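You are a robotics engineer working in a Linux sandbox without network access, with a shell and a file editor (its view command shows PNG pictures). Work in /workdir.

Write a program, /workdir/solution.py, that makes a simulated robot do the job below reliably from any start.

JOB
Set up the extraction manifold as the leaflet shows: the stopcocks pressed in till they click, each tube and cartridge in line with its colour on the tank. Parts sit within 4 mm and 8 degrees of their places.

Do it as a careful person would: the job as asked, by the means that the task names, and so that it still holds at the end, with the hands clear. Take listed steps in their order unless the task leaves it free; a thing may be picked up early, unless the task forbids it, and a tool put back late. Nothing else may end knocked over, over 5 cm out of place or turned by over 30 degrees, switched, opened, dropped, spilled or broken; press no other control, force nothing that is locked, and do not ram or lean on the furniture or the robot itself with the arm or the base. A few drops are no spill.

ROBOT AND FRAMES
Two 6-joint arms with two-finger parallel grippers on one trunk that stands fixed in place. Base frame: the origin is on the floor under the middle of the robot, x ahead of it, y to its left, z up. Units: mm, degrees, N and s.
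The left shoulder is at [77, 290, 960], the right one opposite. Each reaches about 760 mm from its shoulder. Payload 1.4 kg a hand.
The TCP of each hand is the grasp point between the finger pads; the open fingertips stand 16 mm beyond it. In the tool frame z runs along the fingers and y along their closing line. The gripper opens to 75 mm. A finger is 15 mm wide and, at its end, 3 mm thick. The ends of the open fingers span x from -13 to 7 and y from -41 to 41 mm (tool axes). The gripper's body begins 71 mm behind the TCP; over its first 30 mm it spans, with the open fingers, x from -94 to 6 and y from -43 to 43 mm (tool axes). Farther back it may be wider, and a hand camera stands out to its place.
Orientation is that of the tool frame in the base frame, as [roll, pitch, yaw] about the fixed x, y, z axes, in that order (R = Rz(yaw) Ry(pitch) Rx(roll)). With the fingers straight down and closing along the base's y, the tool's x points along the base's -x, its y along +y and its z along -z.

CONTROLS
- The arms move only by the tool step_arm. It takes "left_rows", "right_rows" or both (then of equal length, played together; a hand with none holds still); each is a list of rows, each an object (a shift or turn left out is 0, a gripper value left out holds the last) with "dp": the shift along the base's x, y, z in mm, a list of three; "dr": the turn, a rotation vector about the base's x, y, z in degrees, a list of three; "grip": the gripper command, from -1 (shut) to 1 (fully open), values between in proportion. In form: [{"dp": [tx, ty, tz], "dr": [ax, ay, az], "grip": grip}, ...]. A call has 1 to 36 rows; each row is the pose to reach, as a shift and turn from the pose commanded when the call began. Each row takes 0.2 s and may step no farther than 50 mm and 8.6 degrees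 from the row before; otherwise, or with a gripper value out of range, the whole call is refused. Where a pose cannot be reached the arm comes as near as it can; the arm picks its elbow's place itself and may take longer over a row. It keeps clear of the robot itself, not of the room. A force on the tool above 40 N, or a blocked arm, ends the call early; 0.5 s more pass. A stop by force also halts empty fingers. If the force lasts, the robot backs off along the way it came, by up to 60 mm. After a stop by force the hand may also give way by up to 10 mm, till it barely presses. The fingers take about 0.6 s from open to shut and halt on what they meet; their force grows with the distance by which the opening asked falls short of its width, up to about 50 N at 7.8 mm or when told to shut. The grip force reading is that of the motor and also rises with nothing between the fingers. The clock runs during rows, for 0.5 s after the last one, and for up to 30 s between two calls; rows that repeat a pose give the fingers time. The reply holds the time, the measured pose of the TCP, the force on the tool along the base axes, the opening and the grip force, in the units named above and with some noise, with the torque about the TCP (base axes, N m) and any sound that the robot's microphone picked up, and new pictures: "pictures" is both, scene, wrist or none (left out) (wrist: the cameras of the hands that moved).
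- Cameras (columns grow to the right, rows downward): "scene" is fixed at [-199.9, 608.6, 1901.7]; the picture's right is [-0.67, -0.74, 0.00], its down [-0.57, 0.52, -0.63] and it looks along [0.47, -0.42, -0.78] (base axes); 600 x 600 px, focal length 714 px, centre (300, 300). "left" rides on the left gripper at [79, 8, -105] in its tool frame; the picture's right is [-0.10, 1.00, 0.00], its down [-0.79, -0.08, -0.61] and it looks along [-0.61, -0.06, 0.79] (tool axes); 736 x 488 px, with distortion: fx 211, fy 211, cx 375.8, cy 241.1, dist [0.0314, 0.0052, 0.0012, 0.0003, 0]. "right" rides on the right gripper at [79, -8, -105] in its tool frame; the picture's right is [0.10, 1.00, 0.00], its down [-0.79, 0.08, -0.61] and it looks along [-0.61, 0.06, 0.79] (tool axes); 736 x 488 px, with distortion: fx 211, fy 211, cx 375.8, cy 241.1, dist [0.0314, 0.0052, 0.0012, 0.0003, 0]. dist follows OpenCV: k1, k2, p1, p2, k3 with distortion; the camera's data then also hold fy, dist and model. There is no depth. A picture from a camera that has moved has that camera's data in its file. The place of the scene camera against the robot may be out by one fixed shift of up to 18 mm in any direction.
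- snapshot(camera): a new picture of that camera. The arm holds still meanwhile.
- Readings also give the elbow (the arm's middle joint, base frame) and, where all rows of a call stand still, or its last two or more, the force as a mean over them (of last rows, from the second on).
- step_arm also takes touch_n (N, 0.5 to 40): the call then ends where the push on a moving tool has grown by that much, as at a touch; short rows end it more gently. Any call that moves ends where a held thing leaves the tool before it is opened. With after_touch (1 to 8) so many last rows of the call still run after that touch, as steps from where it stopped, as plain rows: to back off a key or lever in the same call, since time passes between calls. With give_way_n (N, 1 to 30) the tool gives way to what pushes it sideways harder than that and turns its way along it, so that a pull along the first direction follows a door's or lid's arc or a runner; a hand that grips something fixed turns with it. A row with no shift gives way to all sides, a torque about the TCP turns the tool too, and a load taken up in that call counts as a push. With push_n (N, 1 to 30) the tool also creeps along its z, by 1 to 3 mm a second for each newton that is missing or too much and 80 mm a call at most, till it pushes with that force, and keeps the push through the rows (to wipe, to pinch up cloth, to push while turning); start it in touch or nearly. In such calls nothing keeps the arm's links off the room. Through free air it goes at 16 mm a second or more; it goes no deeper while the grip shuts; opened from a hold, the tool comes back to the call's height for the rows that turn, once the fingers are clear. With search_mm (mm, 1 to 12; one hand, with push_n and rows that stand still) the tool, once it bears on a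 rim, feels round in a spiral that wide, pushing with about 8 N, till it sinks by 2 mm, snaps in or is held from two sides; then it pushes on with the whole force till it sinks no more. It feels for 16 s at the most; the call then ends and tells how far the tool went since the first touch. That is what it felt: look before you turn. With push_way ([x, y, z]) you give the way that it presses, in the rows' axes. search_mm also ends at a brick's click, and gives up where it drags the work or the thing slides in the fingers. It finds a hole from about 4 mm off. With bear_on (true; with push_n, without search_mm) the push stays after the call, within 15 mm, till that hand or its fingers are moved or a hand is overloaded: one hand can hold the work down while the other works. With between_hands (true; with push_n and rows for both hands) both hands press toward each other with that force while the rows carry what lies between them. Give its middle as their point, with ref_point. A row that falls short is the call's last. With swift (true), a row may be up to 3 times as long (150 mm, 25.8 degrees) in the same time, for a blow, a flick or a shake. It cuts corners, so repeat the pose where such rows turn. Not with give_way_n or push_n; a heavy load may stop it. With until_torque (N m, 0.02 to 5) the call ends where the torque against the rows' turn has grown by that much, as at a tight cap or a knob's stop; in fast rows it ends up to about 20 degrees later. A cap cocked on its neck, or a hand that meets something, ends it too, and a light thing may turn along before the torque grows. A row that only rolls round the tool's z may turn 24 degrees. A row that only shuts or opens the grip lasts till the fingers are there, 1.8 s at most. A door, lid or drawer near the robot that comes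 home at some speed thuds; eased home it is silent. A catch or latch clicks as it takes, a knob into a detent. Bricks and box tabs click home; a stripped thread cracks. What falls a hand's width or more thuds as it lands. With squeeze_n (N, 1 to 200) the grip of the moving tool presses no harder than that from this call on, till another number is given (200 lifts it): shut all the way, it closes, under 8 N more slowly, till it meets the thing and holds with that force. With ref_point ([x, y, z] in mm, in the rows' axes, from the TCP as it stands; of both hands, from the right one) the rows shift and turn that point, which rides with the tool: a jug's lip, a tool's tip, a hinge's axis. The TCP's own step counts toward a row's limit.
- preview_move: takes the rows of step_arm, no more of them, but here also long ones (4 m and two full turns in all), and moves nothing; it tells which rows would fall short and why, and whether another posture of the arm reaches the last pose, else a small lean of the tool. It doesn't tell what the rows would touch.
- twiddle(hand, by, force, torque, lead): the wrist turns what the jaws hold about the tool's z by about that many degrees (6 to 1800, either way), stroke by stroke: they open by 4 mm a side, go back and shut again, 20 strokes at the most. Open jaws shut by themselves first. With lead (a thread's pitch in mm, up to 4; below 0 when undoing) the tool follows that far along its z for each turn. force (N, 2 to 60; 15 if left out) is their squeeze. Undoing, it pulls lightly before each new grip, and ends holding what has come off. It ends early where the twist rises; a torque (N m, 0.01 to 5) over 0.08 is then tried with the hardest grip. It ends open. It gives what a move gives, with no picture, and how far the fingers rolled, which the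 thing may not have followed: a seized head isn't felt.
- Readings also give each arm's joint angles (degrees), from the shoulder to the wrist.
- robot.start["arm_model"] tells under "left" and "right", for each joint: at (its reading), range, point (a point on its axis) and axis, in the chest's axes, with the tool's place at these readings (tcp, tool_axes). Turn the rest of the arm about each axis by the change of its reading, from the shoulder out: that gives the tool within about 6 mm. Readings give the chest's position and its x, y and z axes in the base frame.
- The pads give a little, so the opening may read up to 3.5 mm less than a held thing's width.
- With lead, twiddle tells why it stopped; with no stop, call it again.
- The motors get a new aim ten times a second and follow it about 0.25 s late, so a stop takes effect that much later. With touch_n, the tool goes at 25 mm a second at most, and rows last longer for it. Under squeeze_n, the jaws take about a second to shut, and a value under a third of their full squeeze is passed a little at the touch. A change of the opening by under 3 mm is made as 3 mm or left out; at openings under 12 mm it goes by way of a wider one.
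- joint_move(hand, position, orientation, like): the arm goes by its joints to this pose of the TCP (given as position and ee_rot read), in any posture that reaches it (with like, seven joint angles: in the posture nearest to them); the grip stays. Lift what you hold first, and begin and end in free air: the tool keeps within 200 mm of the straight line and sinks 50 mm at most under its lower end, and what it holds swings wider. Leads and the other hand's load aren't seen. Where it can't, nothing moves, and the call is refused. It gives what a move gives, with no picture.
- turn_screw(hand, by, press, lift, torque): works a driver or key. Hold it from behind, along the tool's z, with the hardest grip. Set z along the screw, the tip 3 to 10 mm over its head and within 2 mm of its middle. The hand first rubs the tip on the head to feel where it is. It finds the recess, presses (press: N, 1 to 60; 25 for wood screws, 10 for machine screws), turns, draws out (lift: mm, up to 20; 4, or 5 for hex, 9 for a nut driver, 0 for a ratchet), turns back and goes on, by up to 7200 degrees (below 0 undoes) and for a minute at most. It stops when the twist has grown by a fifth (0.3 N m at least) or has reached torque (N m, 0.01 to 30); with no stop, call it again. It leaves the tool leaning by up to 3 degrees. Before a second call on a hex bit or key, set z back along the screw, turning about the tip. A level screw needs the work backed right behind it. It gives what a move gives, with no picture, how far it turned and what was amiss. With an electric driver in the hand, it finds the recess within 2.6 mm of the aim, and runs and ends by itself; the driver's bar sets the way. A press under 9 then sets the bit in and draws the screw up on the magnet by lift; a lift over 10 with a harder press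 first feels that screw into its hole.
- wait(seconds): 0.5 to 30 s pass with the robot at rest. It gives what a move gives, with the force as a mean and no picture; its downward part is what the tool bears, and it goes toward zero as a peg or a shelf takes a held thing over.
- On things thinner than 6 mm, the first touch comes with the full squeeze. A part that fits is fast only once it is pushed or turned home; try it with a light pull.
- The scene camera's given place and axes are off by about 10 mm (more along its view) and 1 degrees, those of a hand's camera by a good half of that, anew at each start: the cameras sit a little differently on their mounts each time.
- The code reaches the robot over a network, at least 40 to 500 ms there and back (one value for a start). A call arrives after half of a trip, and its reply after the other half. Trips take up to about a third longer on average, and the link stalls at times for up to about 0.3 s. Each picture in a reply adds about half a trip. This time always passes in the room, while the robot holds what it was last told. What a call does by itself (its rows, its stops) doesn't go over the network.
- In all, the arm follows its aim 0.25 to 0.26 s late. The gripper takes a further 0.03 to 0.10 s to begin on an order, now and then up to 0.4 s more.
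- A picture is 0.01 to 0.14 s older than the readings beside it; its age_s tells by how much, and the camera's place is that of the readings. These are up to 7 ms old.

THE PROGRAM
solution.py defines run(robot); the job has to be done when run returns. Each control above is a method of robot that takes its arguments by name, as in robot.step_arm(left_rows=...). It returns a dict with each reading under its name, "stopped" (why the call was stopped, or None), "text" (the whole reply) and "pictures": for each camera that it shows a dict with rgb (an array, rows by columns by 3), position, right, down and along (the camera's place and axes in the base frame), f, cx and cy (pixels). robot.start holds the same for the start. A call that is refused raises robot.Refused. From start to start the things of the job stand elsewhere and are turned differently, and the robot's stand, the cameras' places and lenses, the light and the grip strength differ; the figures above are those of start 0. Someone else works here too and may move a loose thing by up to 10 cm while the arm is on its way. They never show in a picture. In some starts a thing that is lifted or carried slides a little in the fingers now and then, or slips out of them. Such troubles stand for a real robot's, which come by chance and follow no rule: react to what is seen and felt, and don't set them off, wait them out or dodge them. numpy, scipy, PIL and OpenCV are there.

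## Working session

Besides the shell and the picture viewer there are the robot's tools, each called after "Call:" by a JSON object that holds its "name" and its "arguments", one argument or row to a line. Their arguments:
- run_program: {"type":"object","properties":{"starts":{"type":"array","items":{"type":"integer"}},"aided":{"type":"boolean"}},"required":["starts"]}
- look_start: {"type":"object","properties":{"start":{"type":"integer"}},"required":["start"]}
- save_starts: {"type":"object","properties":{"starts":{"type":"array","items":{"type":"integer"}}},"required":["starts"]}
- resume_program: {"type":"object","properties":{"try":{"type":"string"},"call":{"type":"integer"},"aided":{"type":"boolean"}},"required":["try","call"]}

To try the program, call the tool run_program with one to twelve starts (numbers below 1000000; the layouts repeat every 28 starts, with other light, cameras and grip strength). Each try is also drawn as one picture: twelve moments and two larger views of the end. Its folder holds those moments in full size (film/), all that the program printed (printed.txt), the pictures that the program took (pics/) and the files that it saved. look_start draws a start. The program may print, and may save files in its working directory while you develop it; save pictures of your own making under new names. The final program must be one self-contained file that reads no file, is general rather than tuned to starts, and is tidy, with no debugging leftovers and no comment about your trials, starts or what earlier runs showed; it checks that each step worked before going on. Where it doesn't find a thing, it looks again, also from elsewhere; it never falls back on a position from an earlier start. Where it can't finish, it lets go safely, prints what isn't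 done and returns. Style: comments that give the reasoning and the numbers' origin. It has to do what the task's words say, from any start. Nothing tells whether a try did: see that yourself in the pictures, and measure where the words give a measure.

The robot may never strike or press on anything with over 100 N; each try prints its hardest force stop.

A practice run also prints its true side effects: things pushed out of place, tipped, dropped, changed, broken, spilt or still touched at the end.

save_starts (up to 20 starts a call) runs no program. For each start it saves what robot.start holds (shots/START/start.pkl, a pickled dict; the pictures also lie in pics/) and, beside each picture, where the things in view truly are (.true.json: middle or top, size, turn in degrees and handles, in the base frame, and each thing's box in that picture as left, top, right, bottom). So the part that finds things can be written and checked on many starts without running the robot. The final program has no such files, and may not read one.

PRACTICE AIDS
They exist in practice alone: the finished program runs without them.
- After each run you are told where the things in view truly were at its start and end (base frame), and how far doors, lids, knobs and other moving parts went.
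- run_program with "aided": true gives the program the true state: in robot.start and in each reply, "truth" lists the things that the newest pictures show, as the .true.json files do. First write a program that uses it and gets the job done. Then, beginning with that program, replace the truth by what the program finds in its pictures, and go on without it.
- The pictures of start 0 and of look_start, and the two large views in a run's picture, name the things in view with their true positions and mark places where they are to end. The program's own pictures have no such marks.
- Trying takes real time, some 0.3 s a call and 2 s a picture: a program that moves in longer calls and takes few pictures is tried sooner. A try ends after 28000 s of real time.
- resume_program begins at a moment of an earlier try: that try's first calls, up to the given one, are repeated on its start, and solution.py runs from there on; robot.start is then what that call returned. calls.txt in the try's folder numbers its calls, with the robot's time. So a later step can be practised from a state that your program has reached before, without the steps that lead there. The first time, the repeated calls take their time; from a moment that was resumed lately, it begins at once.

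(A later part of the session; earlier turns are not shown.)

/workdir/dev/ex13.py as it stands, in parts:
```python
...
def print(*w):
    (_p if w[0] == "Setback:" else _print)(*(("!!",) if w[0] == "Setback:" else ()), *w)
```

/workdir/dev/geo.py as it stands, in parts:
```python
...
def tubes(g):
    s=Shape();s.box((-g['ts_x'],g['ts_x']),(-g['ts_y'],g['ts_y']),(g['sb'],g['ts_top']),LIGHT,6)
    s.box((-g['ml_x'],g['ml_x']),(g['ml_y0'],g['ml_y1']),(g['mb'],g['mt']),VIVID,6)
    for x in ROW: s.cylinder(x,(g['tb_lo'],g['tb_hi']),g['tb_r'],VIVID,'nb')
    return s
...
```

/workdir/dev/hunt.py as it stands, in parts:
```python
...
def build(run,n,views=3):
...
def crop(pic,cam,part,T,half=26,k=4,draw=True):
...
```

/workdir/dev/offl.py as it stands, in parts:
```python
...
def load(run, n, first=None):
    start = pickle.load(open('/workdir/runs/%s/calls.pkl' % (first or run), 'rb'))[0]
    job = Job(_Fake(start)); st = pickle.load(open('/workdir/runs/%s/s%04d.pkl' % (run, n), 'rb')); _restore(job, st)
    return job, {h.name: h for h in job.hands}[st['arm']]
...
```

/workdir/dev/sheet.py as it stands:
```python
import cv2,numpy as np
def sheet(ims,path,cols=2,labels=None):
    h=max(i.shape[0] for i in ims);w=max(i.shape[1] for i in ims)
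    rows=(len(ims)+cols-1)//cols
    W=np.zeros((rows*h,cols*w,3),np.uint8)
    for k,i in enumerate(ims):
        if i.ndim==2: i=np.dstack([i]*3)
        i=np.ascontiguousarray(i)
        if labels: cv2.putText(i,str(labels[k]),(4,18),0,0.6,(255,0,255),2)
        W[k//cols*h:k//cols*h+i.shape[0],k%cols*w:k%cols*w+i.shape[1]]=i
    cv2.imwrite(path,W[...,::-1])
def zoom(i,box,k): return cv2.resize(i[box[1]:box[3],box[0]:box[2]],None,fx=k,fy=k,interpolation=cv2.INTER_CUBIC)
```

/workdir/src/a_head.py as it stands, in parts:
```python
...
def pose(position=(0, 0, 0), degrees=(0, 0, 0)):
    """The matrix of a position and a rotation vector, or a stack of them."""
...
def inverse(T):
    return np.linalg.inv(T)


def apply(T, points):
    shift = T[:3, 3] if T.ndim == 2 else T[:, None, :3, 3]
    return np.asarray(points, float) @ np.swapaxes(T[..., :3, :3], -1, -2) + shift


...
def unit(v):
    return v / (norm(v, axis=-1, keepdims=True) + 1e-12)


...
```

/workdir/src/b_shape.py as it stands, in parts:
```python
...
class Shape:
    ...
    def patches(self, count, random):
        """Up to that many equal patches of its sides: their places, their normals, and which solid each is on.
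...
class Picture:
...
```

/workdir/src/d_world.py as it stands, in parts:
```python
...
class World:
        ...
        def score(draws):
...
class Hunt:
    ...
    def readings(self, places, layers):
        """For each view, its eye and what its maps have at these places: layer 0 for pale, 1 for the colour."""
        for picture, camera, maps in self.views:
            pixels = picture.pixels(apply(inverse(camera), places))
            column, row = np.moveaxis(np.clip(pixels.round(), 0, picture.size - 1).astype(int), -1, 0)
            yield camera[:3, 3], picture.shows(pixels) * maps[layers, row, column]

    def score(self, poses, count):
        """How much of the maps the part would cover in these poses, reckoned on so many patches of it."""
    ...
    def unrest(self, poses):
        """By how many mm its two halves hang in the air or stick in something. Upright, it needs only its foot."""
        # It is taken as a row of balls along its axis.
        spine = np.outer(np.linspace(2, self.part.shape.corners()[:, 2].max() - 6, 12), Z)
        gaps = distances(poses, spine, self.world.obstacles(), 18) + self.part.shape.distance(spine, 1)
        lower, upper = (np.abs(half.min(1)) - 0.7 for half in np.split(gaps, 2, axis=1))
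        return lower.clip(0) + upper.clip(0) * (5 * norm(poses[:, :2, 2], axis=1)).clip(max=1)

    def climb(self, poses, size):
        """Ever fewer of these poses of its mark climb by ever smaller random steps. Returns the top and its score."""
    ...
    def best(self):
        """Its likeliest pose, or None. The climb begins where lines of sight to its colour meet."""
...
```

```bash
cd /workdir/runs; awk '$1>=580 && $1<=680' 030_start221/log.txt | cut -c1-190 | sed 's/EXTRA.*row [0-9]*: /EXTRA /' | head -90
```

```text
580     step r 5 [-7.3 -6.3 -6.7] [-1.7  2.   0.3]  -> [505.8, 116.4, 917.2] F [3.4, 3.0, 22.4] w 11.0 51.0 
581     step r 5 [-5.6 -3.4 -5.3] [-0.8  1.5  0.2]  -> [504.9, 116.8, 912.7] F [2.7, 1.6, 21.7] w 11.0 50.5 
582     step r 5 [-6.  -5.6 -3.3] [-1.2  1.5  0.1]  -> [504.3, 116.3, 911.5] F [3.8, 2.0, 22.0] w 11.0 50.9 
583     step r 16 [74.3 58.5 89.2] [ 17.2 -21.6  -3.7]  -> [513.1, 117.5, 932.5] F [1.1, 1.1, 4.1] w 11.0 51.2 
583 * press False 22.4 [1.1 1.1 4.1]
584     step r 2 [0. 0. 0.] [0. 0. 0.]  -> [511.4, 116.9, 930.0] F [1.3, 1.2, 0.5] w 22.1 0.1 
585     step r 7 [-30.3  -7.6  25. ] [0.1 0.2 0. ]  -> [480.7, 110.3, 952.6] F [1.1, 0.6, -0.7] w 22.1 0.2 
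585 * release lid [-0.4 -1.4 -1.2 -0.1 -0.2 -0.4] rack [ 0.9 -0.3 -0.6  0.2 -0.3  0.5] real 1737 cpu 189
586   look r jump [ 0.8 -1.1 -1.5] tank 0.99 tube B 1.00 rack 0.15 lid 0.84 tube 0.03 stopc 0.77
587   look l jump [ 0.1 -0.1  0. ] tube B 0.98 rack 0.46 lid 0.91 stopc 0.64
587 !! Setback: the stopcock has not clicked
587 * plan stopcock 19 left (70, 20) seat fall 0 room [6.9 6.7] slack [31.1 25. ]
588     step r 1 [ 0.1 -0.4 12.1] [-0. -0. -0.]  -> [480.2, 109.8, 963.4] F [-0.3, 0.0, -1.3] w 22.1 0.0 
589     step r 6 [  26.2 -116.    -1.6] [  0.7  16.5 -27.2]  -> [507.1, -5.2, 966.8] F [-4.6, -4.8, -1.8] w 22.1 0.0 
590     step r 1 [-0.4 -1.7 -6. ] [-0.3  0.4 -0. ]  -> [505.5, -7.6, 958.7] F [-3.7, -3.6, -1.2] w 22.1 0.1 
590 * watch right [497.2 -30.4 944.2] (-16, 35)
591     step l 7 [ -26.3 -157.4  -21.3] [ 3.3 14.  -5.6]  -> [527.8, 102.8, 951.3] F [-5.7, 2.4, -2.9] w 22.1 0.2 
592   look l jump [-0.2 -0.7  0.5] tank 0.75 tube B 1.00 cartrB 1.00 rack 0.46 lid 0.95 stopc 0.82 cartr 0.69
593     step l 4 [-1.3  1.1 -8.7] [0.6 0.1 0.9]  -> [524.7, 105.0, 939.7] F [4.0, -1.4, 1.2] w 22.1 0.1 
594     step l 3 [ 0.9 -0.8 -0.3] [-0.  -0.3  0.4]  -> [525.7, 104.4, 939.3] F [4.3, -2.4, 1.1] w 22.1 0.0 
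595     step l 5 [  0.4  -1.  -28.9] [-0.1 -0.1  0.1]  -> [526.5, 103.9, 934.8] F [3.2, -1.4, 1.7] w 22.1 0.0 ('EXTRA', {'left hand out of reach, approached as far as the arm can': 'row 2 (r
596   look l jump [ 0.3  0.9 -0.3] tank 0.92 tube B 1.00 cartrB 1.00 rack 0.35 lid 0.92 stopc 0.77 cartr 0.71
597     step l 6 [ -0.5  -1.1 -17.6] [-0.  -0.1  0. ]  -> [526.5, 103.9, 934.8] F [3.5, -1.7, 0.8] w 22.1 0.2 ('EXTRA', {'left hand out of reach, approached as far as the arm can': 'row 1 (r
598     step l 6 [ -0.5  -1.1 -17.6] [-0.  -0.1  0. ]  -> [526.5, 103.9, 934.8] F [3.1, -1.3, 1.3] w 22.1 0.0 ('EXTRA', {'left hand out of reach, approached as far as the arm can': 'row 1 (r
599     step l 6 [ -0.5  -1.1 -17.6] [-0.  -0.1  0. ]  -> [526.4, 103.9, 934.8] F [2.9, -1.2, 0.5] w 22.1 0.2 ('EXTRA', {'left hand out of reach, approached as far as the arm can': 'row 1 (r
600     step l 6 [ -0.4  -1.1 -17.6] [-0.  -0.1  0. ]  -> [526.4, 103.9, 934.8] F [2.3, -0.7, 1.3] w 22.1 0.1 ('EXTRA', {'left hand out of reach, approached as far as the arm can': 'row 1 (r
601     step l 6 [ -0.4  -1.1 -17.6] [-0.  -0.1  0. ]  -> [526.4, 103.9, 934.8] F [3.1, -0.2, 0.5] w 22.1 0.0 ('EXTRA', {'left hand out of reach, approached as far as the arm can': 'row 1 (r
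602     step l 6 [ -0.4  -1.1 -17.6] [-0.  -0.1  0. ]  -> [526.4, 103.9, 934.8] F [2.3, -0.5, 0.7] w 22.1 0.1 ('EXTRA', {'left hand out of reach, approached as far as the arm can': 'row 1 (r
603     step l 2 [0. 0. 0.] [0. 0. 0.] {'squeeze_n': 6} -> [526.7, 103.7, 934.1] F [4.6, -2.1, 0.8] w 0.7 0.1 
604     step l 2 [0. 0. 0.] [0. 0. 0.] {'squeeze_n': 200} -> [526.7, 103.7, 934.1] F [3.4, -1.3, 0.8] w 0.7 0.2 
605     step l 2 [0. 0. 0.] [0. 0. 0.]  -> [526.6, 103.7, 933.8] F [2.5, -0.5, 0.5] w 28.8 0.0 
606     step l 7 [-12.7   4.8  37.5] [ 0.  0. -0.]  -> [514.9, 108.6, 970.8] F [-0.4, 0.6, -0.7] w 28.8 0.0 
606 !! Setback: the fingers have missed the stopcock
607     step r 17 [-119.2 -427.1   52.7] [-7.2  4.5 15.1]  -> [387.4, -433.1, 1012.5] F [-1.5, 0.6, -0.8] w 22.1 0.1 
608     step l 5 [-99.6  -7.2  -0.3] [-0.2 -0.3 18.9]  -> [416.4, 101.9, 973.3] F [3.5, -1.9, 0.4] w 74.9 0.0 
609 * search l stopcock True [517.3  94.8 876.7] -86.6
609   look l jump [ 0.   0.2 -0.2] finge 0.99 tank 0.99 tube B 0.96 cartrB 0.78 rack 0.37 lid 0.96 stopc 0.68 cartr 0.76
610     step l 5 [ 22.8  90.5 -43.6] [-0.1  4.7 15.1]  -> [438.0, 192.2, 931.3] F [0.8, 0.5, 1.2] w 74.9 0.0 
611   look l jump [-0.3  0.3  0.8] finge 0.99 tank 0.99 tube B 1.00 rack 0.41 lid 0.98 stopc 0.80
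611 * plan stopcock 19 left (70, 20) seat fall 0 room [7.4 6.7] slack [32.5 25.3]
612     step r 17 [119.  426.5 -52.2] [  7.5  -4.5 -14.1]  -> [505.7, -6.5, 960.2] F [-3.8, -3.6, -2.0] w 22.1 0.1 
612 * watch right [497.5 -29.2 945.4] (-13, 35)
613     step l 3 [ 0.1  0.6 60. ] [ 0. -0. -0.]  -> [438.0, 193.2, 988.9] F [-4.7, 1.9, -1.4] w 74.9 0.1 
614     step l 6 [ 88.  -89.7   3.1] [ -1.4  -9.3 -33.4]  -> [526.5, 104.5, 993.3] F [-4.4, 1.4, -2.1] w 22.6 0.0 
615     step l 2 [ -0.9  -1.2 -45.4] [ 2.2  4.8 -0.7]  -> [524.4, 103.0, 948.5] F [-2.3, 1.3, -0.1] w 22.6 0.1 
616   look l jump [0.8 1.1 0.4] tank 0.91 tube B 1.00 cartrB 1.00 rack 0.50 lid 0.95 stopc 0.77 cartr 0.73
617     step l 4 [ 0.4 -0.8 -6.3] [-0.  -0.2  0.1]  -> [524.4, 102.0, 940.9] F [1.6, -0.4, 0.7] w 22.6 0.1 
618     step l 6 [  0.7  -0.2 -30.3] [-0.2 -0.6  0.2]  -> [524.4, 102.0, 936.6] F [3.5, -1.3, 1.0] w 22.6 0.0 ('EXTRA', {'left hand out of reach, approached as far as the arm can': 'row 2 (r
619   look l jump [ 0.   0.2 -0.4] tank 0.92 tube B 1.00 cartrB 1.00 rack 0.38 lid 0.95 stopc 0.73 cartr 0.75
620     step l 6 [  0.7  -0.1 -18.6] [-0.2 -0.5  0.1]  -> [524.3, 102.0, 936.6] F [3.0, -1.1, -0.3] w 22.6 0.0 ('EXTRA', {'left hand out of reach, approached as far as the arm can': 'row 1 (
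621     step l 6 [  0.7  -0.1 -18.6] [-0.2 -0.5  0.1]  -> [524.3, 102.0, 936.6] F [2.7, -0.8, 0.5] w 22.6 0.1 ('EXTRA', {'left hand out of reach, approached as far as the arm can': 'row 1 (r
622     step l 6 [  0.8  -0.1 -18.6] [-0.2 -0.5  0.1]  -> [524.3, 102.0, 936.6] F [3.3, -1.2, 0.8] w 22.6 0.0 ('EXTRA', {'left hand out of reach, approached as far as the arm can': 'row 1 (r
623     step l 6 [  0.8  -0.1 -18.6] [-0.2 -0.5  0.1]  -> [524.3, 102.0, 936.6] F [2.0, -1.2, 1.6] w 22.6 0.0 ('EXTRA', {'left hand out of reach, approached as far as the arm can': 'row 1 (r
624     step l 6 [  0.8  -0.1 -18.6] [-0.2 -0.5  0.1]  -> [524.3, 102.0, 936.6] F [1.8, -1.2, 0.6] w 22.6 0.0 ('EXTRA', {'left hand out of reach, approached as far as the arm can': 'row 1 (r
625     step l 6 [  0.8  -0.1 -18.6] [-0.2 -0.5  0.1]  -> [524.3, 102.0, 936.6] F [2.2, -1.5, -0.3] w 22.6 0.1 ('EXTRA', {'left hand out of reach, approached as far as the arm can': 'row 1 (
626     step l 2 [0. 0. 0.] [0. 0. 0.] {'squeeze_n': 6} -> [525.4, 100.8, 939.0] F [-3.2, 2.0, -0.5] w 0.0 39.1 
627     step l 2 [0. 0. 0.] [0. 0. 0.] {'squeeze_n': 200} -> [525.5, 100.8, 939.0] F [-4.0, 1.7, -0.6] w 0.0 39.5 
628     step l 2 [0. 0. 0.] [0. 0. 0.]  -> [524.1, 101.5, 936.5] F [4.3, -2.1, 0.5] w 28.1 0.0 
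629     step l 7 [-12.7   4.6  37.5] [-0.1 -0.1  0. ]  -> [512.4, 104.6, 973.9] F [5.2, -3.0, 1.8] w 28.1 0.1 
629 !! Setback: the fingers have missed the stopcock
630     step r 17 [-118.7 -428.    52.2] [-7.5  4.6 13.7]  -> [387.6, -435.3, 1011.3] F [-0.4, 0.2, -1.0] w 22.1 0.0 
631     step l 4 [-97.2  -3.3  -3. ] [-0.3 -0.3 18.9]  -> [414.7, 102.6, 971.6] F [2.9, -1.1, 0.6] w 74.4 0.1 
632 * search l stopcock True [517.3  94.9 876.7] -86.4
632   look l jump [-0.3 -0.1  0.1] finge 0.96 tank 0.99 tube B 0.92 cartrB 0.91 rack 0.34 lid 0.93 stopc 0.64 cartr 0.79
633     step l 5 [ 24.5  89.7 -42.1] [ 0.1  4.8 15.3]  -> [439.4, 192.8, 931.1] F [-2.2, -0.4, 1.2] w 74.4 0.1 
634   look l jump [-0.1  0.3  0.8] finge 0.97 tank 0.97 tube B 1.00 rack 0.40 lid 0.96 stopc 0.91
634 * plan stopcock 19 left (70, 20) seat fall 0 room [7.4 6.7] slack [32.7 25.4]
635     step r 18 [118.7 428.2 -50.7] [  7.5  -4.6 -14. ]  -> [505.5, -7.6, 961.9] F [-4.5, -4.0, -1.1] w 22.1 0.0 
635 * watch right [497.2 -30.2 947.1] (-14, 35)
636     step l 6 [ 86.4 -90.   16.7] [ -0.9  -4.3 -33. ]  -> [525.3, 102.3, 947.5] F [-4.6, 2.0, -1.3] w 22.1 0.1 
637   look l jump [0.6 0.7 0.3] tank 0.90 tube B 1.00 cartrB 1.00 rack 0.41 lid 0.94 stopc 0.77 cartr 0.77
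638     step l 4 [-0.1  0.2 -5.7] [ 0.1  0.  -0.9]  -> [525.0, 103.0, 939.2] F [4.4, -2.2, 0.9] w 22.1 0.1 
639     step l 5 [  0.3  -1.  -28.5] [-0.3 -0.5 -0.3]  -> [524.8, 101.3, 909.8] F [4.8, -1.3, 0.8] w 22.1 0.1 
640   look l jump [-0.1  0.3 -0.5] tank 0.97 tube B 1.00 cartrB 0.96 rack 0.14 lid 0.90 stopc 0.77 cartr 0.79
641     step l 3 [0.7 0.4 0.3] [ 0.  -0.3 -0.1]  -> [526.0, 101.5, 911.3] F [3.8, -2.3, 1.0] w 22.1 0.1 
642     step l 2 [0. 0. 0.] [0. 0. 0.] {'squeeze_n': 6} -> [526.0, 101.6, 912.9] F [1.4, -0.8, 0.4] w 11.8 6.4 
643     step l 2 [0. 0. 0.] [0. 0. 0.] {'squeeze_n': 200} -> [526.3, 101.4, 913.0] F [1.2, -0.7, 0.1] w 11.3 51.2 
644   look l jump [0.3 0.2 0.3] tank 0.96 tube B 1.00 cartrB 0.96 rack 0.18 lid 0.90 stopc 0.68 cartr 0.76
644   JUMP held stopcock [(22, 19)] [-0.9 -0.2 -0.7  1.4 -0.2  4.1]
644 * pick stopcock 11.3 [-0.3  0.  -1.9  0.2  0.1 -4. ]
645   look l jump [-0.  0.  0.] tank 0.91 tube B 1.00 cartrB 0.96 rack 0.14 lid 0.92 stopc 0.75 cartr 0.74
646   look r jump [-0.5 -0.1 -0.6] tank 0.85 cartrB 0.93 rack 0.04 lid 0.85 stopc 0.64 cartr 0.85
646   follow stopcock [(22, 18), (22, 15)] [ 0.4  0.  -0.7  0.  -0.2  0.2]
647     step l 6 [0.2 0.2 0.7] [0.1 0.6 4.8]  -> [526.2, 101.8, 914.5] F [0.6, -0.6, 1.5] w 11.3 51.0 
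648   look l jump [-0.1 -0.4  0.3] tank 0.93 tube B 1.00 cartrB 0.96 rack 0.13 lid 0.90 stopc 0.64 cartr 0.75
649   look r jump [-0.1  0.  -0.1] tank 0.84 cartrB 0.98 rack 0.04 lid 0.83 stopc 0.64 cartr 0.81
649   follow stopcock [(22, 20), (22, 17)] [ 0.1  0.1  0.4 -0.1 -0.1  0. ]
650     step l 3 [ 0.2  0.2 -1.9] [0.1 0.1 0.5]  -> [526.2, 101.9, 914.3] F [0.6, 0.6, 1.0] w 11.3 51.1 
651     step l 3 [ 0.2  0.2 -1.8] [0.1 0.1 0.5]  -> [526.1, 101.9, 914.3] F [1.4, 0.5, 0.5] w 11.3 51.0 
652     step l 3 [ 0.2  0.2 -1.8] [0.1 0.1 0.5]  -> [526.1, 101.9, 914.2] F [-0.2, -0.4, 1.3] w 11.3 50.6 
```

```bash
cd /workdir/runs; awk '$1>=330 && $1<=470' 030_start212/log.txt | grep -v '  look\|  follow\|^[0-9]*     step\|search l tube False' | cut -c1-200 | head -40; cd ../dev; cat t30.py; cat vv.py;  export OMP_NUM_THREADS=1; python t30.py 030_start212:263 030_start212:267 030_start212:273 030_start212:281
```

```text
331 * best 11 (array([383.4, 313.7, 793.7]), [0.99, -0.16, -0.01], [-0.06, -0.39, 0.92])
333 * best 12 (array([380.6, 314.6, 794.5]), [0.99, -0.17, -0.02], [-0.02, 0.0, -1.0])
334 !! Setback: the tube is not found
340 * best 3 (array([387. , 313.6, 792.8]), [0.99, -0.16, 0.0], [-0.05, -0.3, -0.95])
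342 * best 4 (array([377., 268., 793.]), [0.94, 0.35, 0.01], [0.23, -0.64, 0.74])
344 * best 5 (array([383.5, 269.4, 793.6]), [0.93, 0.36, -0.01], [0.21, -0.53, 0.82])
346 * search l tube True [386.6 313.7 792.7] -100.0
348 * plan tube 13 left (110, 90) ('lay', array([438.1,  32. , 748. ]), -140) fall 3 room [7.8 5. ] slack [73.8 82.7]
358   JUMP held tube [(23, 9)] [ 0.2 -1.1 -1.7 -0.  -0.9  0.5]
358 * pick tube 14.1 [-0.9 -0.9  1.5 -0.5 -0.8 -0.6]
368 !! Setback: the tube has slipped out of the fingers
375 * best 3 (array([332.3, -60.4, 747. ]), [0.82, 0.58, 0.01], [0.48, -0.67, -0.56])
377 * search l tube True [331.5 -60.  746.9] -56.1
381 * plan tube 13 left (150, 105) ('lay', array([438.1,  32. , 748. ]), -140) fall 3 room [1.4 4.5] slack [58.8 87.6]
390 * pick tube 14.6 [ 0.3 -0.1  0.5 -0.5  0.7 -0. ]
404 * lower tube 0.8 [-0.  -0.7  1.3 -0.  -0.1 -0.1] [-0.3  0.2  1.3]
406 * release lid  rack [ 0.7 -0.2 -0.8  0.1 -0.4  0.2] real 1665 cpu 390
406 !! Setback: the tube had to be laid elsewhere first
413 * best 3 (array([442.3,  29.7, 747. ]), [-0.77, -0.63, 0.0], [-0.28, 0.35, 0.89])
415 * search l tube True [442.7  29.9 746.9] -49.9
419 * plan tube 13 left (10, 55) seat fall 12 room [2.2 5.2] slack [ 51.6 154.9]
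430 * pick tube 15.0 [ 0.7 -1.  -0.5 -0.4  0.7  0.5]
436 * watch right [443.  -18.3 890.4] (-15, 50)
452 * lower tube 15.0 [ 0.6 -0.3 13.8 -0.1 -0.2 -0.1] [ 0.9 -0.7  0.7]
455 * lower tube 12.8 [ 0.5  0.1 12.5 -0.1 -0.1  0.3] [-0.1  0.2  1.1]
457 * release lid  rack [ 0.5 -0.2 -0.8  0.1 -0.5  0. ] real 1804 cpu 406
459 * plan tube 10 left (10, 20) seat fall 12 room [8.  5.4] slack [80.1 49.7]
from offl import *
from sheet import sheet
ims=[];lab=[]
for a in sys.argv[1:]:
    r,n=a.split(':'); d=picdata('021_start'+r if r.isdigit() else r,int(n)); ims.append(np.ascontiguousarray(d['rgb'][::-1,::-1])); lab.append(a)
sheet(ims,'/workdir/tmp/s0.png',2,lab)
"""vv.py box scale run:n ... overlays from several runs"""
import sys,cv2,numpy as np
from sheet import sheet
b=[int(x) for x in sys.argv[1].split(',')];k=float(sys.argv[2]);ns=sys.argv[3:]
ims=[cv2.resize(cv2.imread('/workdir/runs/%s/v%04d.jpg'%(a.split(':')[0],int(a.split(':')[1])))[2*b[1]:2*b[3],2*b[0]:2*b[2],::-1],None,fx=k/2,fy=k/2,interpolation=cv2.INTER_AREA if k<2 else cv2.INTER_CUBIC) for a in ns]
sheet(ims,'/workdir/tmp/s0.png',max(1,min(len(ims),int(1500//ims[0].shape[1]))),labels=[a[4:] for a in ns])
```

View /workdir/tmp/s0.png

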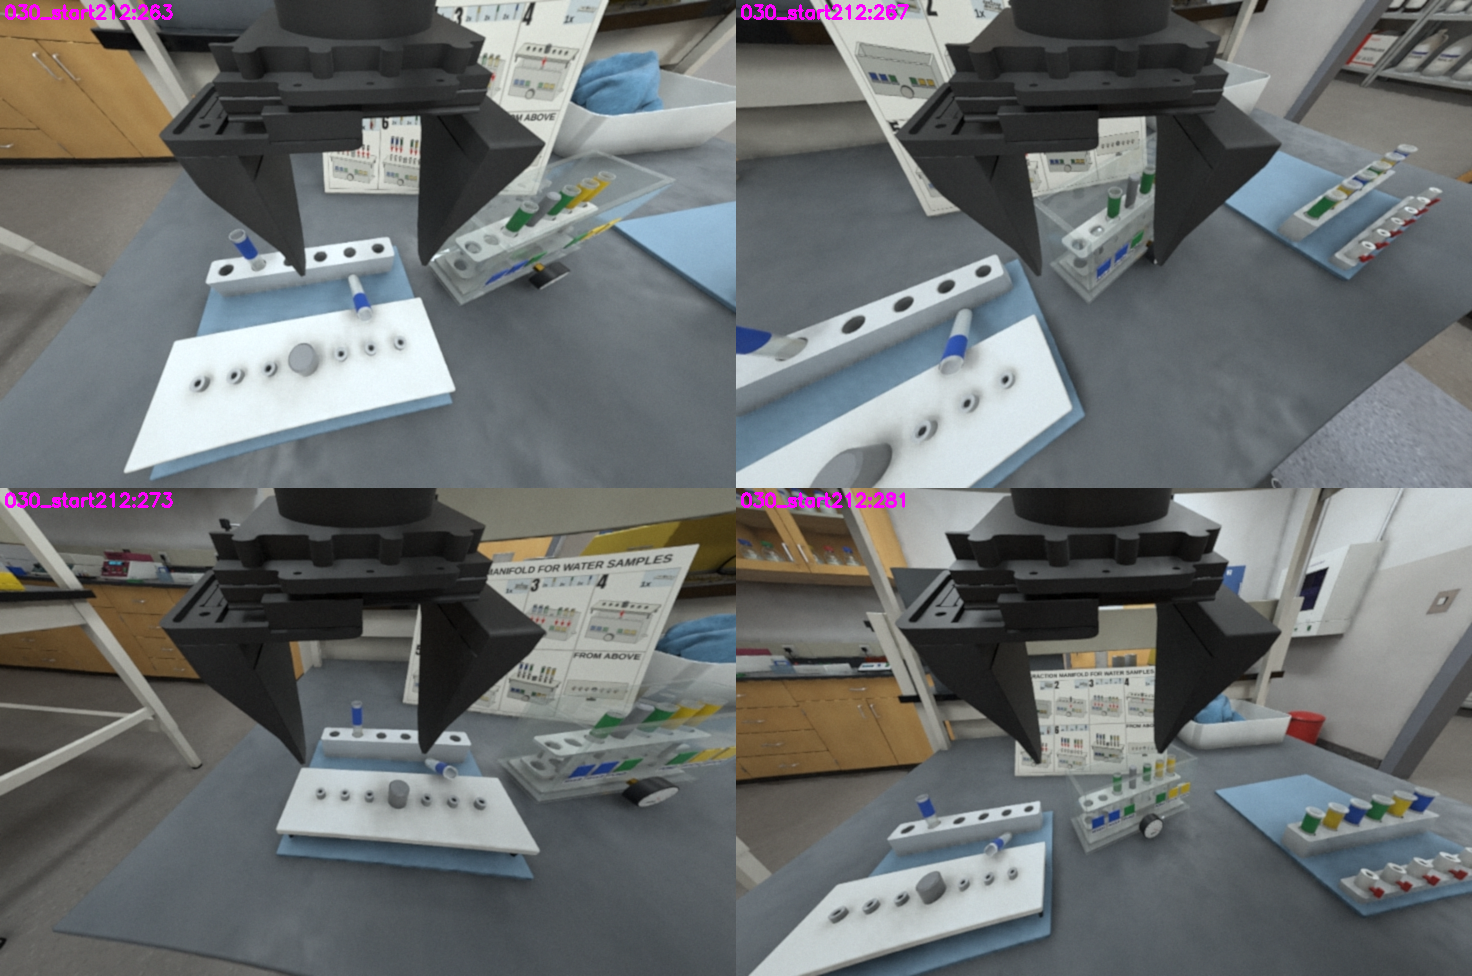

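```bash
cd /workdir/dev; export OMP_NUM_THREADS=1; ls ../runs/030_start212/v0{28,29,30,34,35}*.jpg | sed 's/.*v0//; s/.jpg//' | tr '\n' ' '; python vv.py 150,150,560,440 1.2 030_start212:281 030_start212:286 030_start212:289 030_start212:291 030_start212:302 030_start212:346 030_start212:351 030_start212:355 030_start212:358; cat hunt.py
```

```text
281 283 285 289 291 293 295 298 300 302 304 306 308 340 342 344 346 348 350 354 358 """hunt.py run:n ... : rebuild the Hunt ending at picture n (3 views), draw result -> tmp/s0.png"""
from offl import *
def build(run,n,views=3):
    sh=shots(run); ns=[]; arm0=pickle.load(open('/workdir/runs/%s/s%04d.pkl'%(run,n),'rb'))['arm']
    ns=sh[sh.index(n)-views+1:sh.index(n)+1]
    out=[]; ws=[]
    for m in ns:
        job,arm=load(run,m); d=picdata(run,m); arm.greys=list(arm.greys[:-1]) or arm.greys; pic=job.world.see(arm,d); job.world.absorb(arm,pic,[])
        out.append((pic,arm.camera()[0])); ws.append(job.world)
    lost=[t for t in job.world.things if t.small and not t.found][0]
    h=Hunt(job.world,lost,lost.pose()[:2,3] if not lost.parent else lost.pose()[:2,3])
    for (pic,cam),h.world in zip(out,ws): h.add(pic,cam)
    return job,h,lost,out
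def crop(pic,cam,part,T,half=26,k=4,draw=True):
    c=pic.pixels(apply(inverse(cam),apply(T,part.shape.corners()).mean(0))); x,y=c.round().astype(int)
    im=np.pad((pic.rgb*.9).clip(0,255).astype(np.uint8),((200,200),(200,200),(0,0)))
    x=int(np.clip(x,-100,800));y=int(np.clip(y,-100,550))
    im=cv2.resize(im[y+200-half:y+200+half,x+200-half:x+200+half],None,fx=k,fy=k,interpolation=cv2.INTER_CUBIC)
    if draw:
        for i,(hull,_,_) in enumerate(part.shape.solids):
            p=(pic.pixels(apply(inverse(cam)@T,hull.points))-(x-half,y-half)+.5)*k-.5
            cv2.polylines(im,[cv2.convexHull(p.round().astype(np.int32))],True,(0,255,255) if i==0 else (255,0,255),1)
    return im[::-1,::-1]
if __name__=='__main__':
    rows=[]; reps=1
    for a in sys.argv[1:]:
        run,n=a.split(':')[:2]; v=int(a.split(':')[2]) if a.count(':')>1 else 3
        job,h,part,out=build(run,int(n),v); t=time.time(); T=h.best()
        if T is None: print(a,'None'); continue
        print(a,part.name,T[:3,3].round(1),T[:3,2].round(2),T[:3,1].round(2),'score %.3f'%h.score(T[None],3000)[0],'%.0fs'%(time.time()-t),flush=True)
        half,k=(24,3) if part.name=='stopcock' else (48,1.5)
        rows.append(np.hstack([crop(p,c,part,T,half,k) for p,c in out[-3:]]))
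    if len(rows)%2: rows.append(rows[-1]*0)
    cv2.imwrite('/workdir/tmp/s0.png',np.vstack([np.hstack([rows[i],np.zeros((144,8,3),np.uint8),rows[i+1]]) for i in range(0,len(rows),2)])[...,::-1])[ WARN:0@0.017] global loadsave.cpp:275 findDecoder imread_('/workdir/runs/030_start212/v0286.jpg'): can't open/read file: check file path/integrity
Traceback (most recent call last):
  File "/workdir/dev/vv.py", line 5, in <module>
    ims=[cv2.resize(cv2.imread('/workdir/runs/%s/v%04d.jpg'%(a.split(':')[0],int(a.split(':')[1])))[2*b[1]:2*b[3],2*b[0]:2*b[2],::-1],None,fx=k/2,fy=k/2,interpolation=cv2.INTER_AREA if k<2 else cv2.INTER_CUBIC) for a in ns]
                    ~~~~~~~~~~~~~~~~~~~~~~~~~~~~~~~~~~~~~~~~~~~~~~~~~~~~~~~~~~~~~~~~~~~~~~~~~~~~~~~^^^^^^^^^^^^^^^^^^^^^^^^^^^^^^^^^^
TypeError: 'NoneType' object is not subscriptable
```

View /workdir/tmp/s0.png

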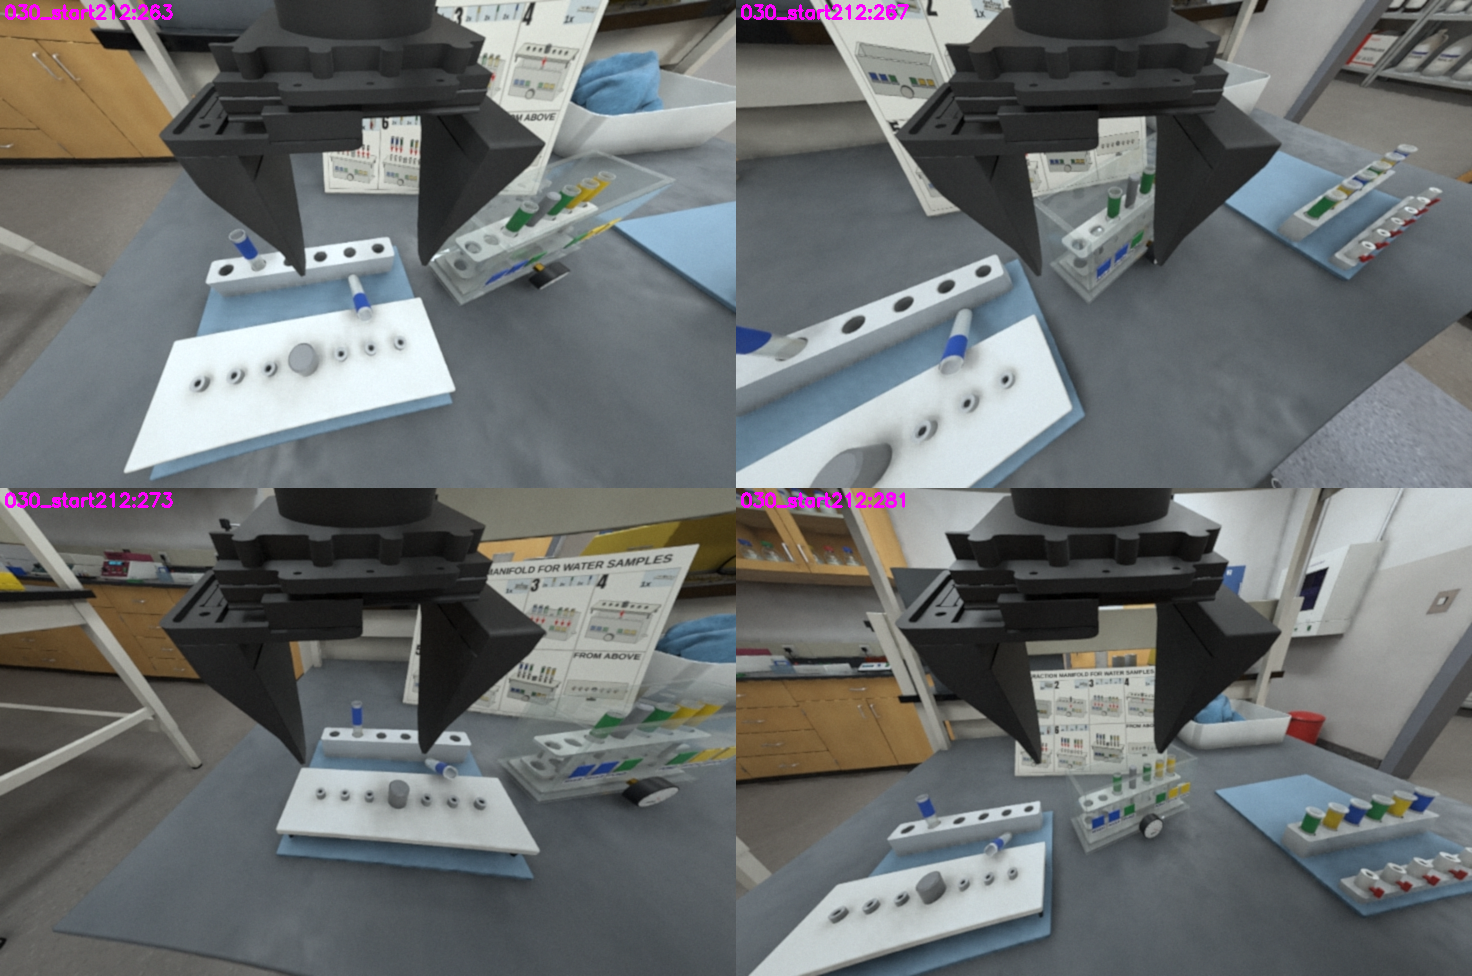

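```bash
cd /workdir/dev; export OMP_NUM_THREADS=1; python vv.py 150,150,560,440 1.2 030_start212:281 030_start212:283 030_start212:285 030_start212:289 030_start212:302 030_start212:346 030_start212:350 030_start212:354 030_start212:358; awk '$1>=283 && $1<=289' ../runs/030_start212/log.txt | cut -c1-170
```

```text
283   look l jump [-0.1  0.3 -0. ] finge 0.99 tank 0.97 tube B 0.96 rack 0.53 lid 0.92 tube 0.75
283 * plan tube 13 left (-70, 45) ('lay', array([438.1,  32. , 748. ]), -140) fall 3 room [8.  4.1] slack [132.2  83.4]
284     step l 9 [ 120.4 -132.3 -149.3] [ 0.5 20.7  3.5]  -> [460.5, 292.4, 859.7] F [-3.4, 0.7, -0.5] w 32.1 0.1 
285   look l jump [0.2 0.2 0.4] tank 0.93 tube B 0.95 rack 0.53 lid 0.87 tube 0.60
286     step l 4 [-2.   2.6 -7.1] [-0.3  0.4  0.7]  -> [457.0, 294.8, 852.4] F [0.5, -0.7, 0.2] w 32.1 0.1 
287     step l 3 [ 0.4  0.6 -1.9] [-0.3 -0.1  0.3]  -> [456.7, 296.3, 848.8] F [0.8, 0.1, 1.0] w 32.1 0.1 
288     step l 5 [  0.7  -0.7 -28. ] [-0.3 -0.   0.1] {'touch_n': 12} -> [458.5, 296.4, 822.6] F [-0.8, -0.6, 1.8] w 32.1 0.0 
289   look l jump [-0.1 -0.8  0.3] tank 0.90 tube B 0.98 rack 0.59 lid 0.86 tube 0.43
289 !! Setback: the tube is not where it should be
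```

View /workdir/tmp/s0.png

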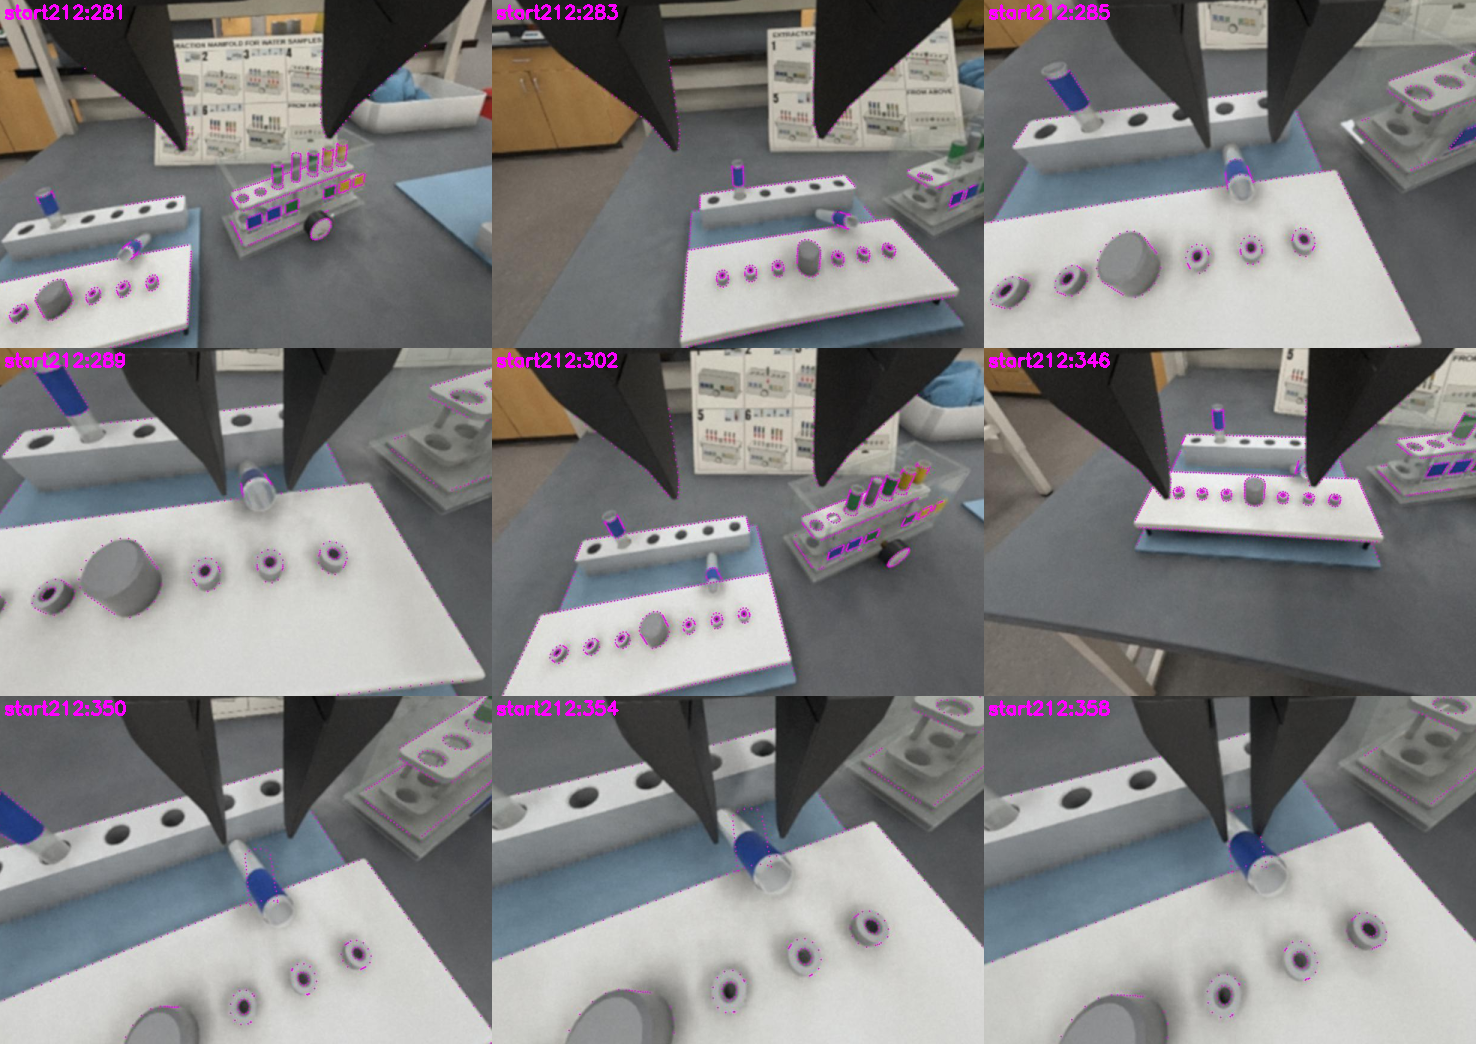

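```bash
cd /workdir/dev; export OMP_NUM_THREADS=1; cat > t62.py <<'E'
from hunt import *
job0,_=load('030_start212',285); Tt=job0.tubes[[p.parent is None for p in job0.tubes].index(True)].pose(); print(Tt[:3,3],Tt[:3,2])
job,h,part,out=build('030_start212',271,5)
Tw=h.best()
def terms(T):
    shape=part.shape; points,normals,solids=shape.patches(20000,h.world.random); poses=T[None]
    places,layers=apply(poses,points),(solids==0).astype(int)
    per=[[ (values*(unit(apply(inverse(poses),[eye]))[:,0]@normals.T).clip(0))[0][layers==l].mean() for l in (0,1)] for eye,values in h.readings(places,layers)]
    print(T[:3,3].round(),T[:3,2].round(2),'pale',np.array(per)[:,0].round(2),'col',np.array(per)[:,1].round(2),'unrest',h.unrest(poses),'score',h.score(poses,20000).round(3)*100)
terms(Tt); terms(Tw); T2=h.climb(np.repeat((Tt@pose(h.mark))[None],60,0),4)[0]@pose(-h.mark); terms(T2)
rows=[]
for T in (Tt,Tw):
    rows.append(np.hstack([crop(p,c,part,T,48,2.5) for p,c in out]))
def mapcrop(k):
    r=[]
    for (p,c,m) in h.views:
        q=Picture.__new__(Picture); q.__dict__.update(p.__dict__); q.rgb=np.repeat(((m[k]+.5)*200)[...,None],3,2); r.append(crop(q,c,part,Tt,48,2.5))
    return np.hstack(r)
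rows+=[mapcrop(0),mapcrop(1)]
cv2.imwrite('/workdir/tmp/s0.png',np.vstack(rows)[...,::-1])
E
python t62.py
```

```text
[516.85 305.93 752.13] [-0.8  -0.08  0.59]
[517. 306. 752.] [-0.8  -0.08  0.59] pale [ 0.01  0.01  0.02 -0.   -0.  ] col [0.05 0.07 0.05 0.   0.  ] unrest [0.43] score [3.5]
[373. 315. 795.] [ 0.98 -0.17 -0.01] pale [ 0. -0.  0.  0. -0.] col [ 0.08  0.09  0.07 -0.02 -0.01] unrest [0.] score [3.8]
[519. 305. 754.] [-0.82 -0.08  0.57] pale [ 0.01  0.02  0.02 -0.   -0.  ] col [0.05 0.07 0.05 0.   0.  ] unrest [0.] score [3.7]
```

View /workdir/tmp/s0.png

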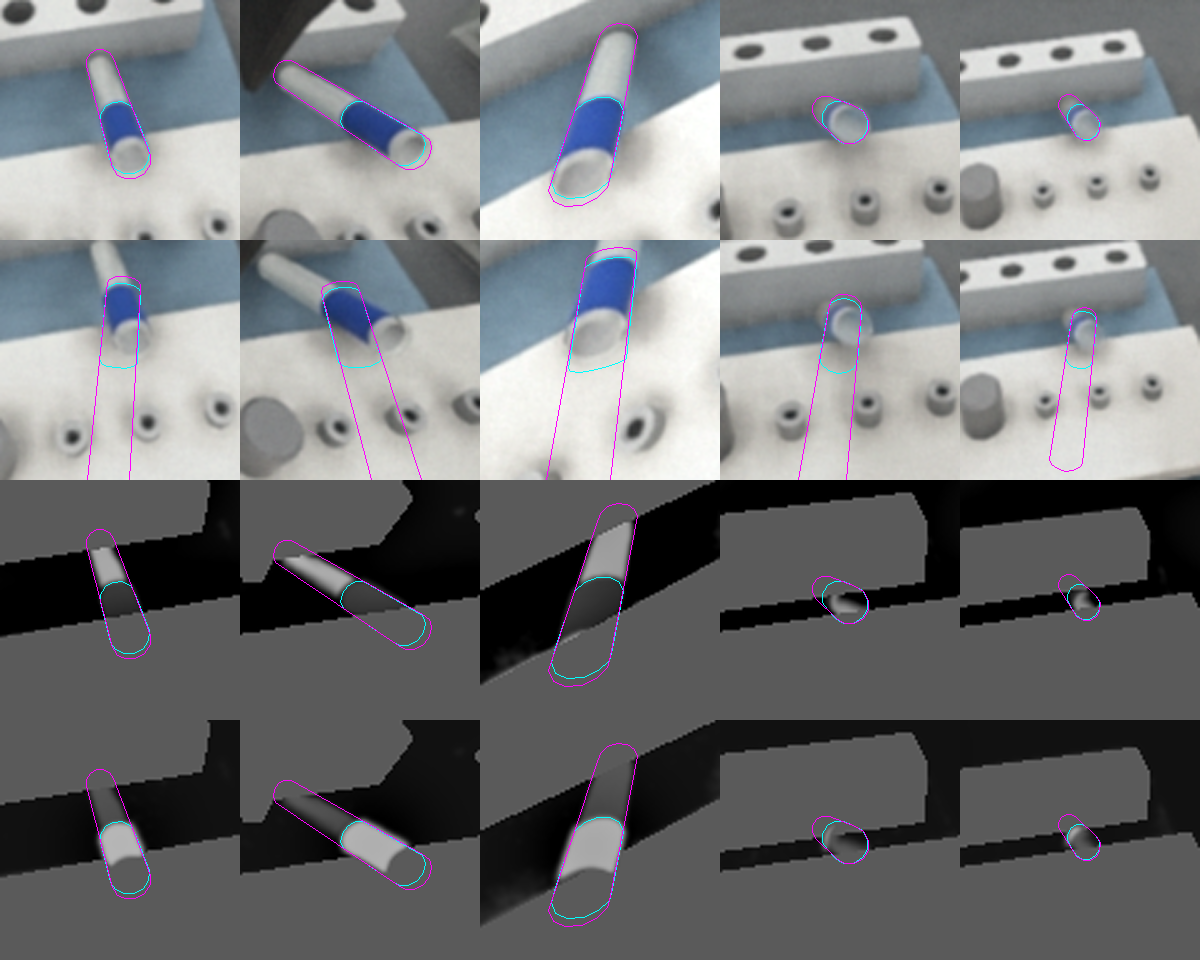

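```bash
cd /workdir/runs; awk '$1>=470 && $1<=800' 030_start213/log.txt | grep '\* p\|\* lower\|!!\|JUMP' | cut -c1-150 | head -70; awk '$1>=200 && $1<=208' 030_start214/log.txt | cut -c1-170
```

```text
485 * lower stopcock 3.0 [ 0.6 -0.3  4.1  0.4 -0.4 -0.2] [-4.5 -3.5  0.1]
489 * lower stopcock 0.8 [-0.3  0.4  1.3 -0.1  0.6 -0.1] [-0.7  0.1  6.3]
503 * press False 22.1 [-2.5 -0.9  4.3]
507 !! Setback: the stopcock sits 1.4 mm and 13.5 degrees off
507 * plan stopcock 16 left (70, 25) seat fall 0 room [8.  6.4] slack [30.8 23.4]
521   JUMP held stopcock [(22, 12)] [-2.4 -0.  -1.6  1.   0.3  2.2]
521 * pick stopcock 11.2 [ 1.1 -0.2  0.2  0.2  0.9 -2.4]
527 * lower stopcock 3.0 [0.3 1.1 2.9 0.2 0.5 0.6] [ 2.7 -1.3  1. ]
530 * lower stopcock 0.8 [0.6 0.1 0.8 0.  0.  0.5] [ 3.7 -1.5  3.9]
547 * press True 29.1 [-4.4  2.  -2.6]
551 * plan stopcock 17 right (110, 55) seat fall 0 room [7.2 5.5] slack [359.1  42.8]
560 * pick stopcock 11.2 [-0.7 -0.3  0.1 -0.   0.3 -0.3]
580 * lower stopcock 3.0 [ 0.2  0.1  2.7  0.  -0.3  0.1] [-1.6 -0.8  0.6]
584 * lower stopcock 0.8 [ 0.   0.5  1.3  0.1 -0.3  0.1] [-2.1 -1.4  1.5]
598 * press False 23.2 [-0.9 -0.7  3.3]
602 !! Setback: the stopcock has not clicked
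602 * plan stopcock 17 left (80, 25) seat fall 0 room [7.8 7.1] slack [23.6 17.3]
616   JUMP held stopcock [(22, 17)] [-0.2 -0.2  0.1 -1.3 -0.2 -2.6]
616 * pick stopcock 11.2 [-0.7 -0.1 -0.7  0.1  0.1  2.9]
618 * lower stopcock 3.0 [-0.1  0.2  1.2  0.1  0.4 -1.2] [0.3 0.2 0.1]
620 * lower stopcock 0.8 [-0.3  0.1  1.3  0.   0.5 -1.3] [0.4 0.1 0.5]
636 * press True 26.1 [-2.3  0.7 -1.5]
640 * plan stopcock 18 right (120, 40) seat fall 0 room [6.6 6.5] slack [303.4  42.1]
649 * pick stopcock 11.2 [-0.6  0.  -1.8 -0.2  0.3  0.5]
672 * lower stopcock 3.0 [-0.9  0.7  2.9  0.  -0.   0. ] [3.5 2.4 0.4]
675 * lower stopcock 0.8 [ 0.4 -0.   1.4  0.1 -0.1 -0. ] [2.8 1.7 2.6]
691 * press False 26.6 [3.1 2.7 2.7]
695 !! Setback: the stopcock has not clicked
695 * plan stopcock 18 left (70, 30) seat fall 0 room [6.4 6.4] slack [26.1 19.9]
707   JUMP held stopcock [(22, 12)] [-2.1  0.3  0.6  1.1 15.1  1.8]
707 * pick stopcock 11.2 [ 2.3 -0.8 -0.9  6.9 13.7 -2.1]
721 * lower stopcock 3.0 [-0.9  0.6  3.6  0.1 -0.1  0.5] [-5.6  3.3  1.5]
727 * lower stopcock 0.8 [-0.3  0.5  1.6  0.3 -0.3  0.4] [-6.   3.3  9. ]
743 * press False 24.5 [-6.5  4.1  3.8]
747 !! Setback: the stopcock has not clicked
747 * plan stopcock 18 left (70, 30) seat fall 0 room [6.1 6.4] slack [26.2 20. ]
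749 !! Setback: the stopcock is not where it should be
754 * plan stopcock 18 left (100, 40) seat fall 0 room [6.2 6.9] slack [70.3 44. ]
764 * pick stopcock 11.2 [-0.2  0.2 -0.1 -0.1 -0.3 -1.4]
789 * lower stopcock 3.0 [ 0.8 -0.2  1.8 -0.1 -0.3 -0.1] [ 1.7 -1.5  1.3]
793 * lower stopcock 0.8 [ 0.   0.4  1.1 -0.  -0.1 -0.1] [-2.7  1.6  0.5]
200     step l 3 [ 0.4 -0.1 -1.3] [0.1 0.  0. ]  -> [561.8, 11.4, 861.9] F [-4.0, 2.3, -0.1] w 14.6 50.0 
200 * lower tube 9.0 [ 0.4 -1.4  8.7 -0.1 -0.1 -0.1] [-4.1  2.9 -0.3]
201   look l jump [1.  1.5 0. ] tank 0.98 cartrB 0.93 rack 0.72 tube 0.94 cartr 1.00
202   look r jump [0.  0.2 0.1] tank 0.75 cartrB 1.00 rack 0.51 tube 0.88
202   follow tube [(26, 4), (15, 4)] [ 0.6 -0.1 -0.  -0.  -0.1  0. ]
203     step l 3 [-0.5 -0.2 -2. ] [0.1 0.1 0. ]  -> [561.3, 11.9, 860.5] F [-0.3, 0.4, 0.9] w 14.6 50.2 
203 * lower tube 6.8 [-0.1  0.8  6.9 -0.1 -0.2 -0.1] [0.1 0.3 1.3]
204     step l 2 [0. 0. 0.] [0. 0. 0.]  -> [561.4, 12.1, 859.3] F [-2.4, 0.4, -0.1] w 25.7 0.0 
205     step l 7 [-24.   10.2  30.1] [0. 0. 0.]  -> [538.9, 21.5, 888.0] F [4.4, -1.9, 0.6] w 25.7 0.1 
205 * release lid  rack [ 0.1 -0.1 -1.   0.  -0.3  0.4] real 708 cpu 91
206   look l jump [ 0.6  0.6 -0.9] tank 0.96 cartrB 0.93 rack 0.82 tube 0.89 cartr 0.73
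207   look r jump [ 0.1 -0.  -0. ] tank 0.74 cartrB 1.00 rack 0.50 tube 0.76
207 !! Setback: the tube is not where it should be
208     step l 19 [-177.9  412.5  111.1] [ 1.8 10.4 24.5]  -> [359.7, 434.8, 1000.6] F [-1.6, -2.1, -1.4] w 25.7 0.0 
```

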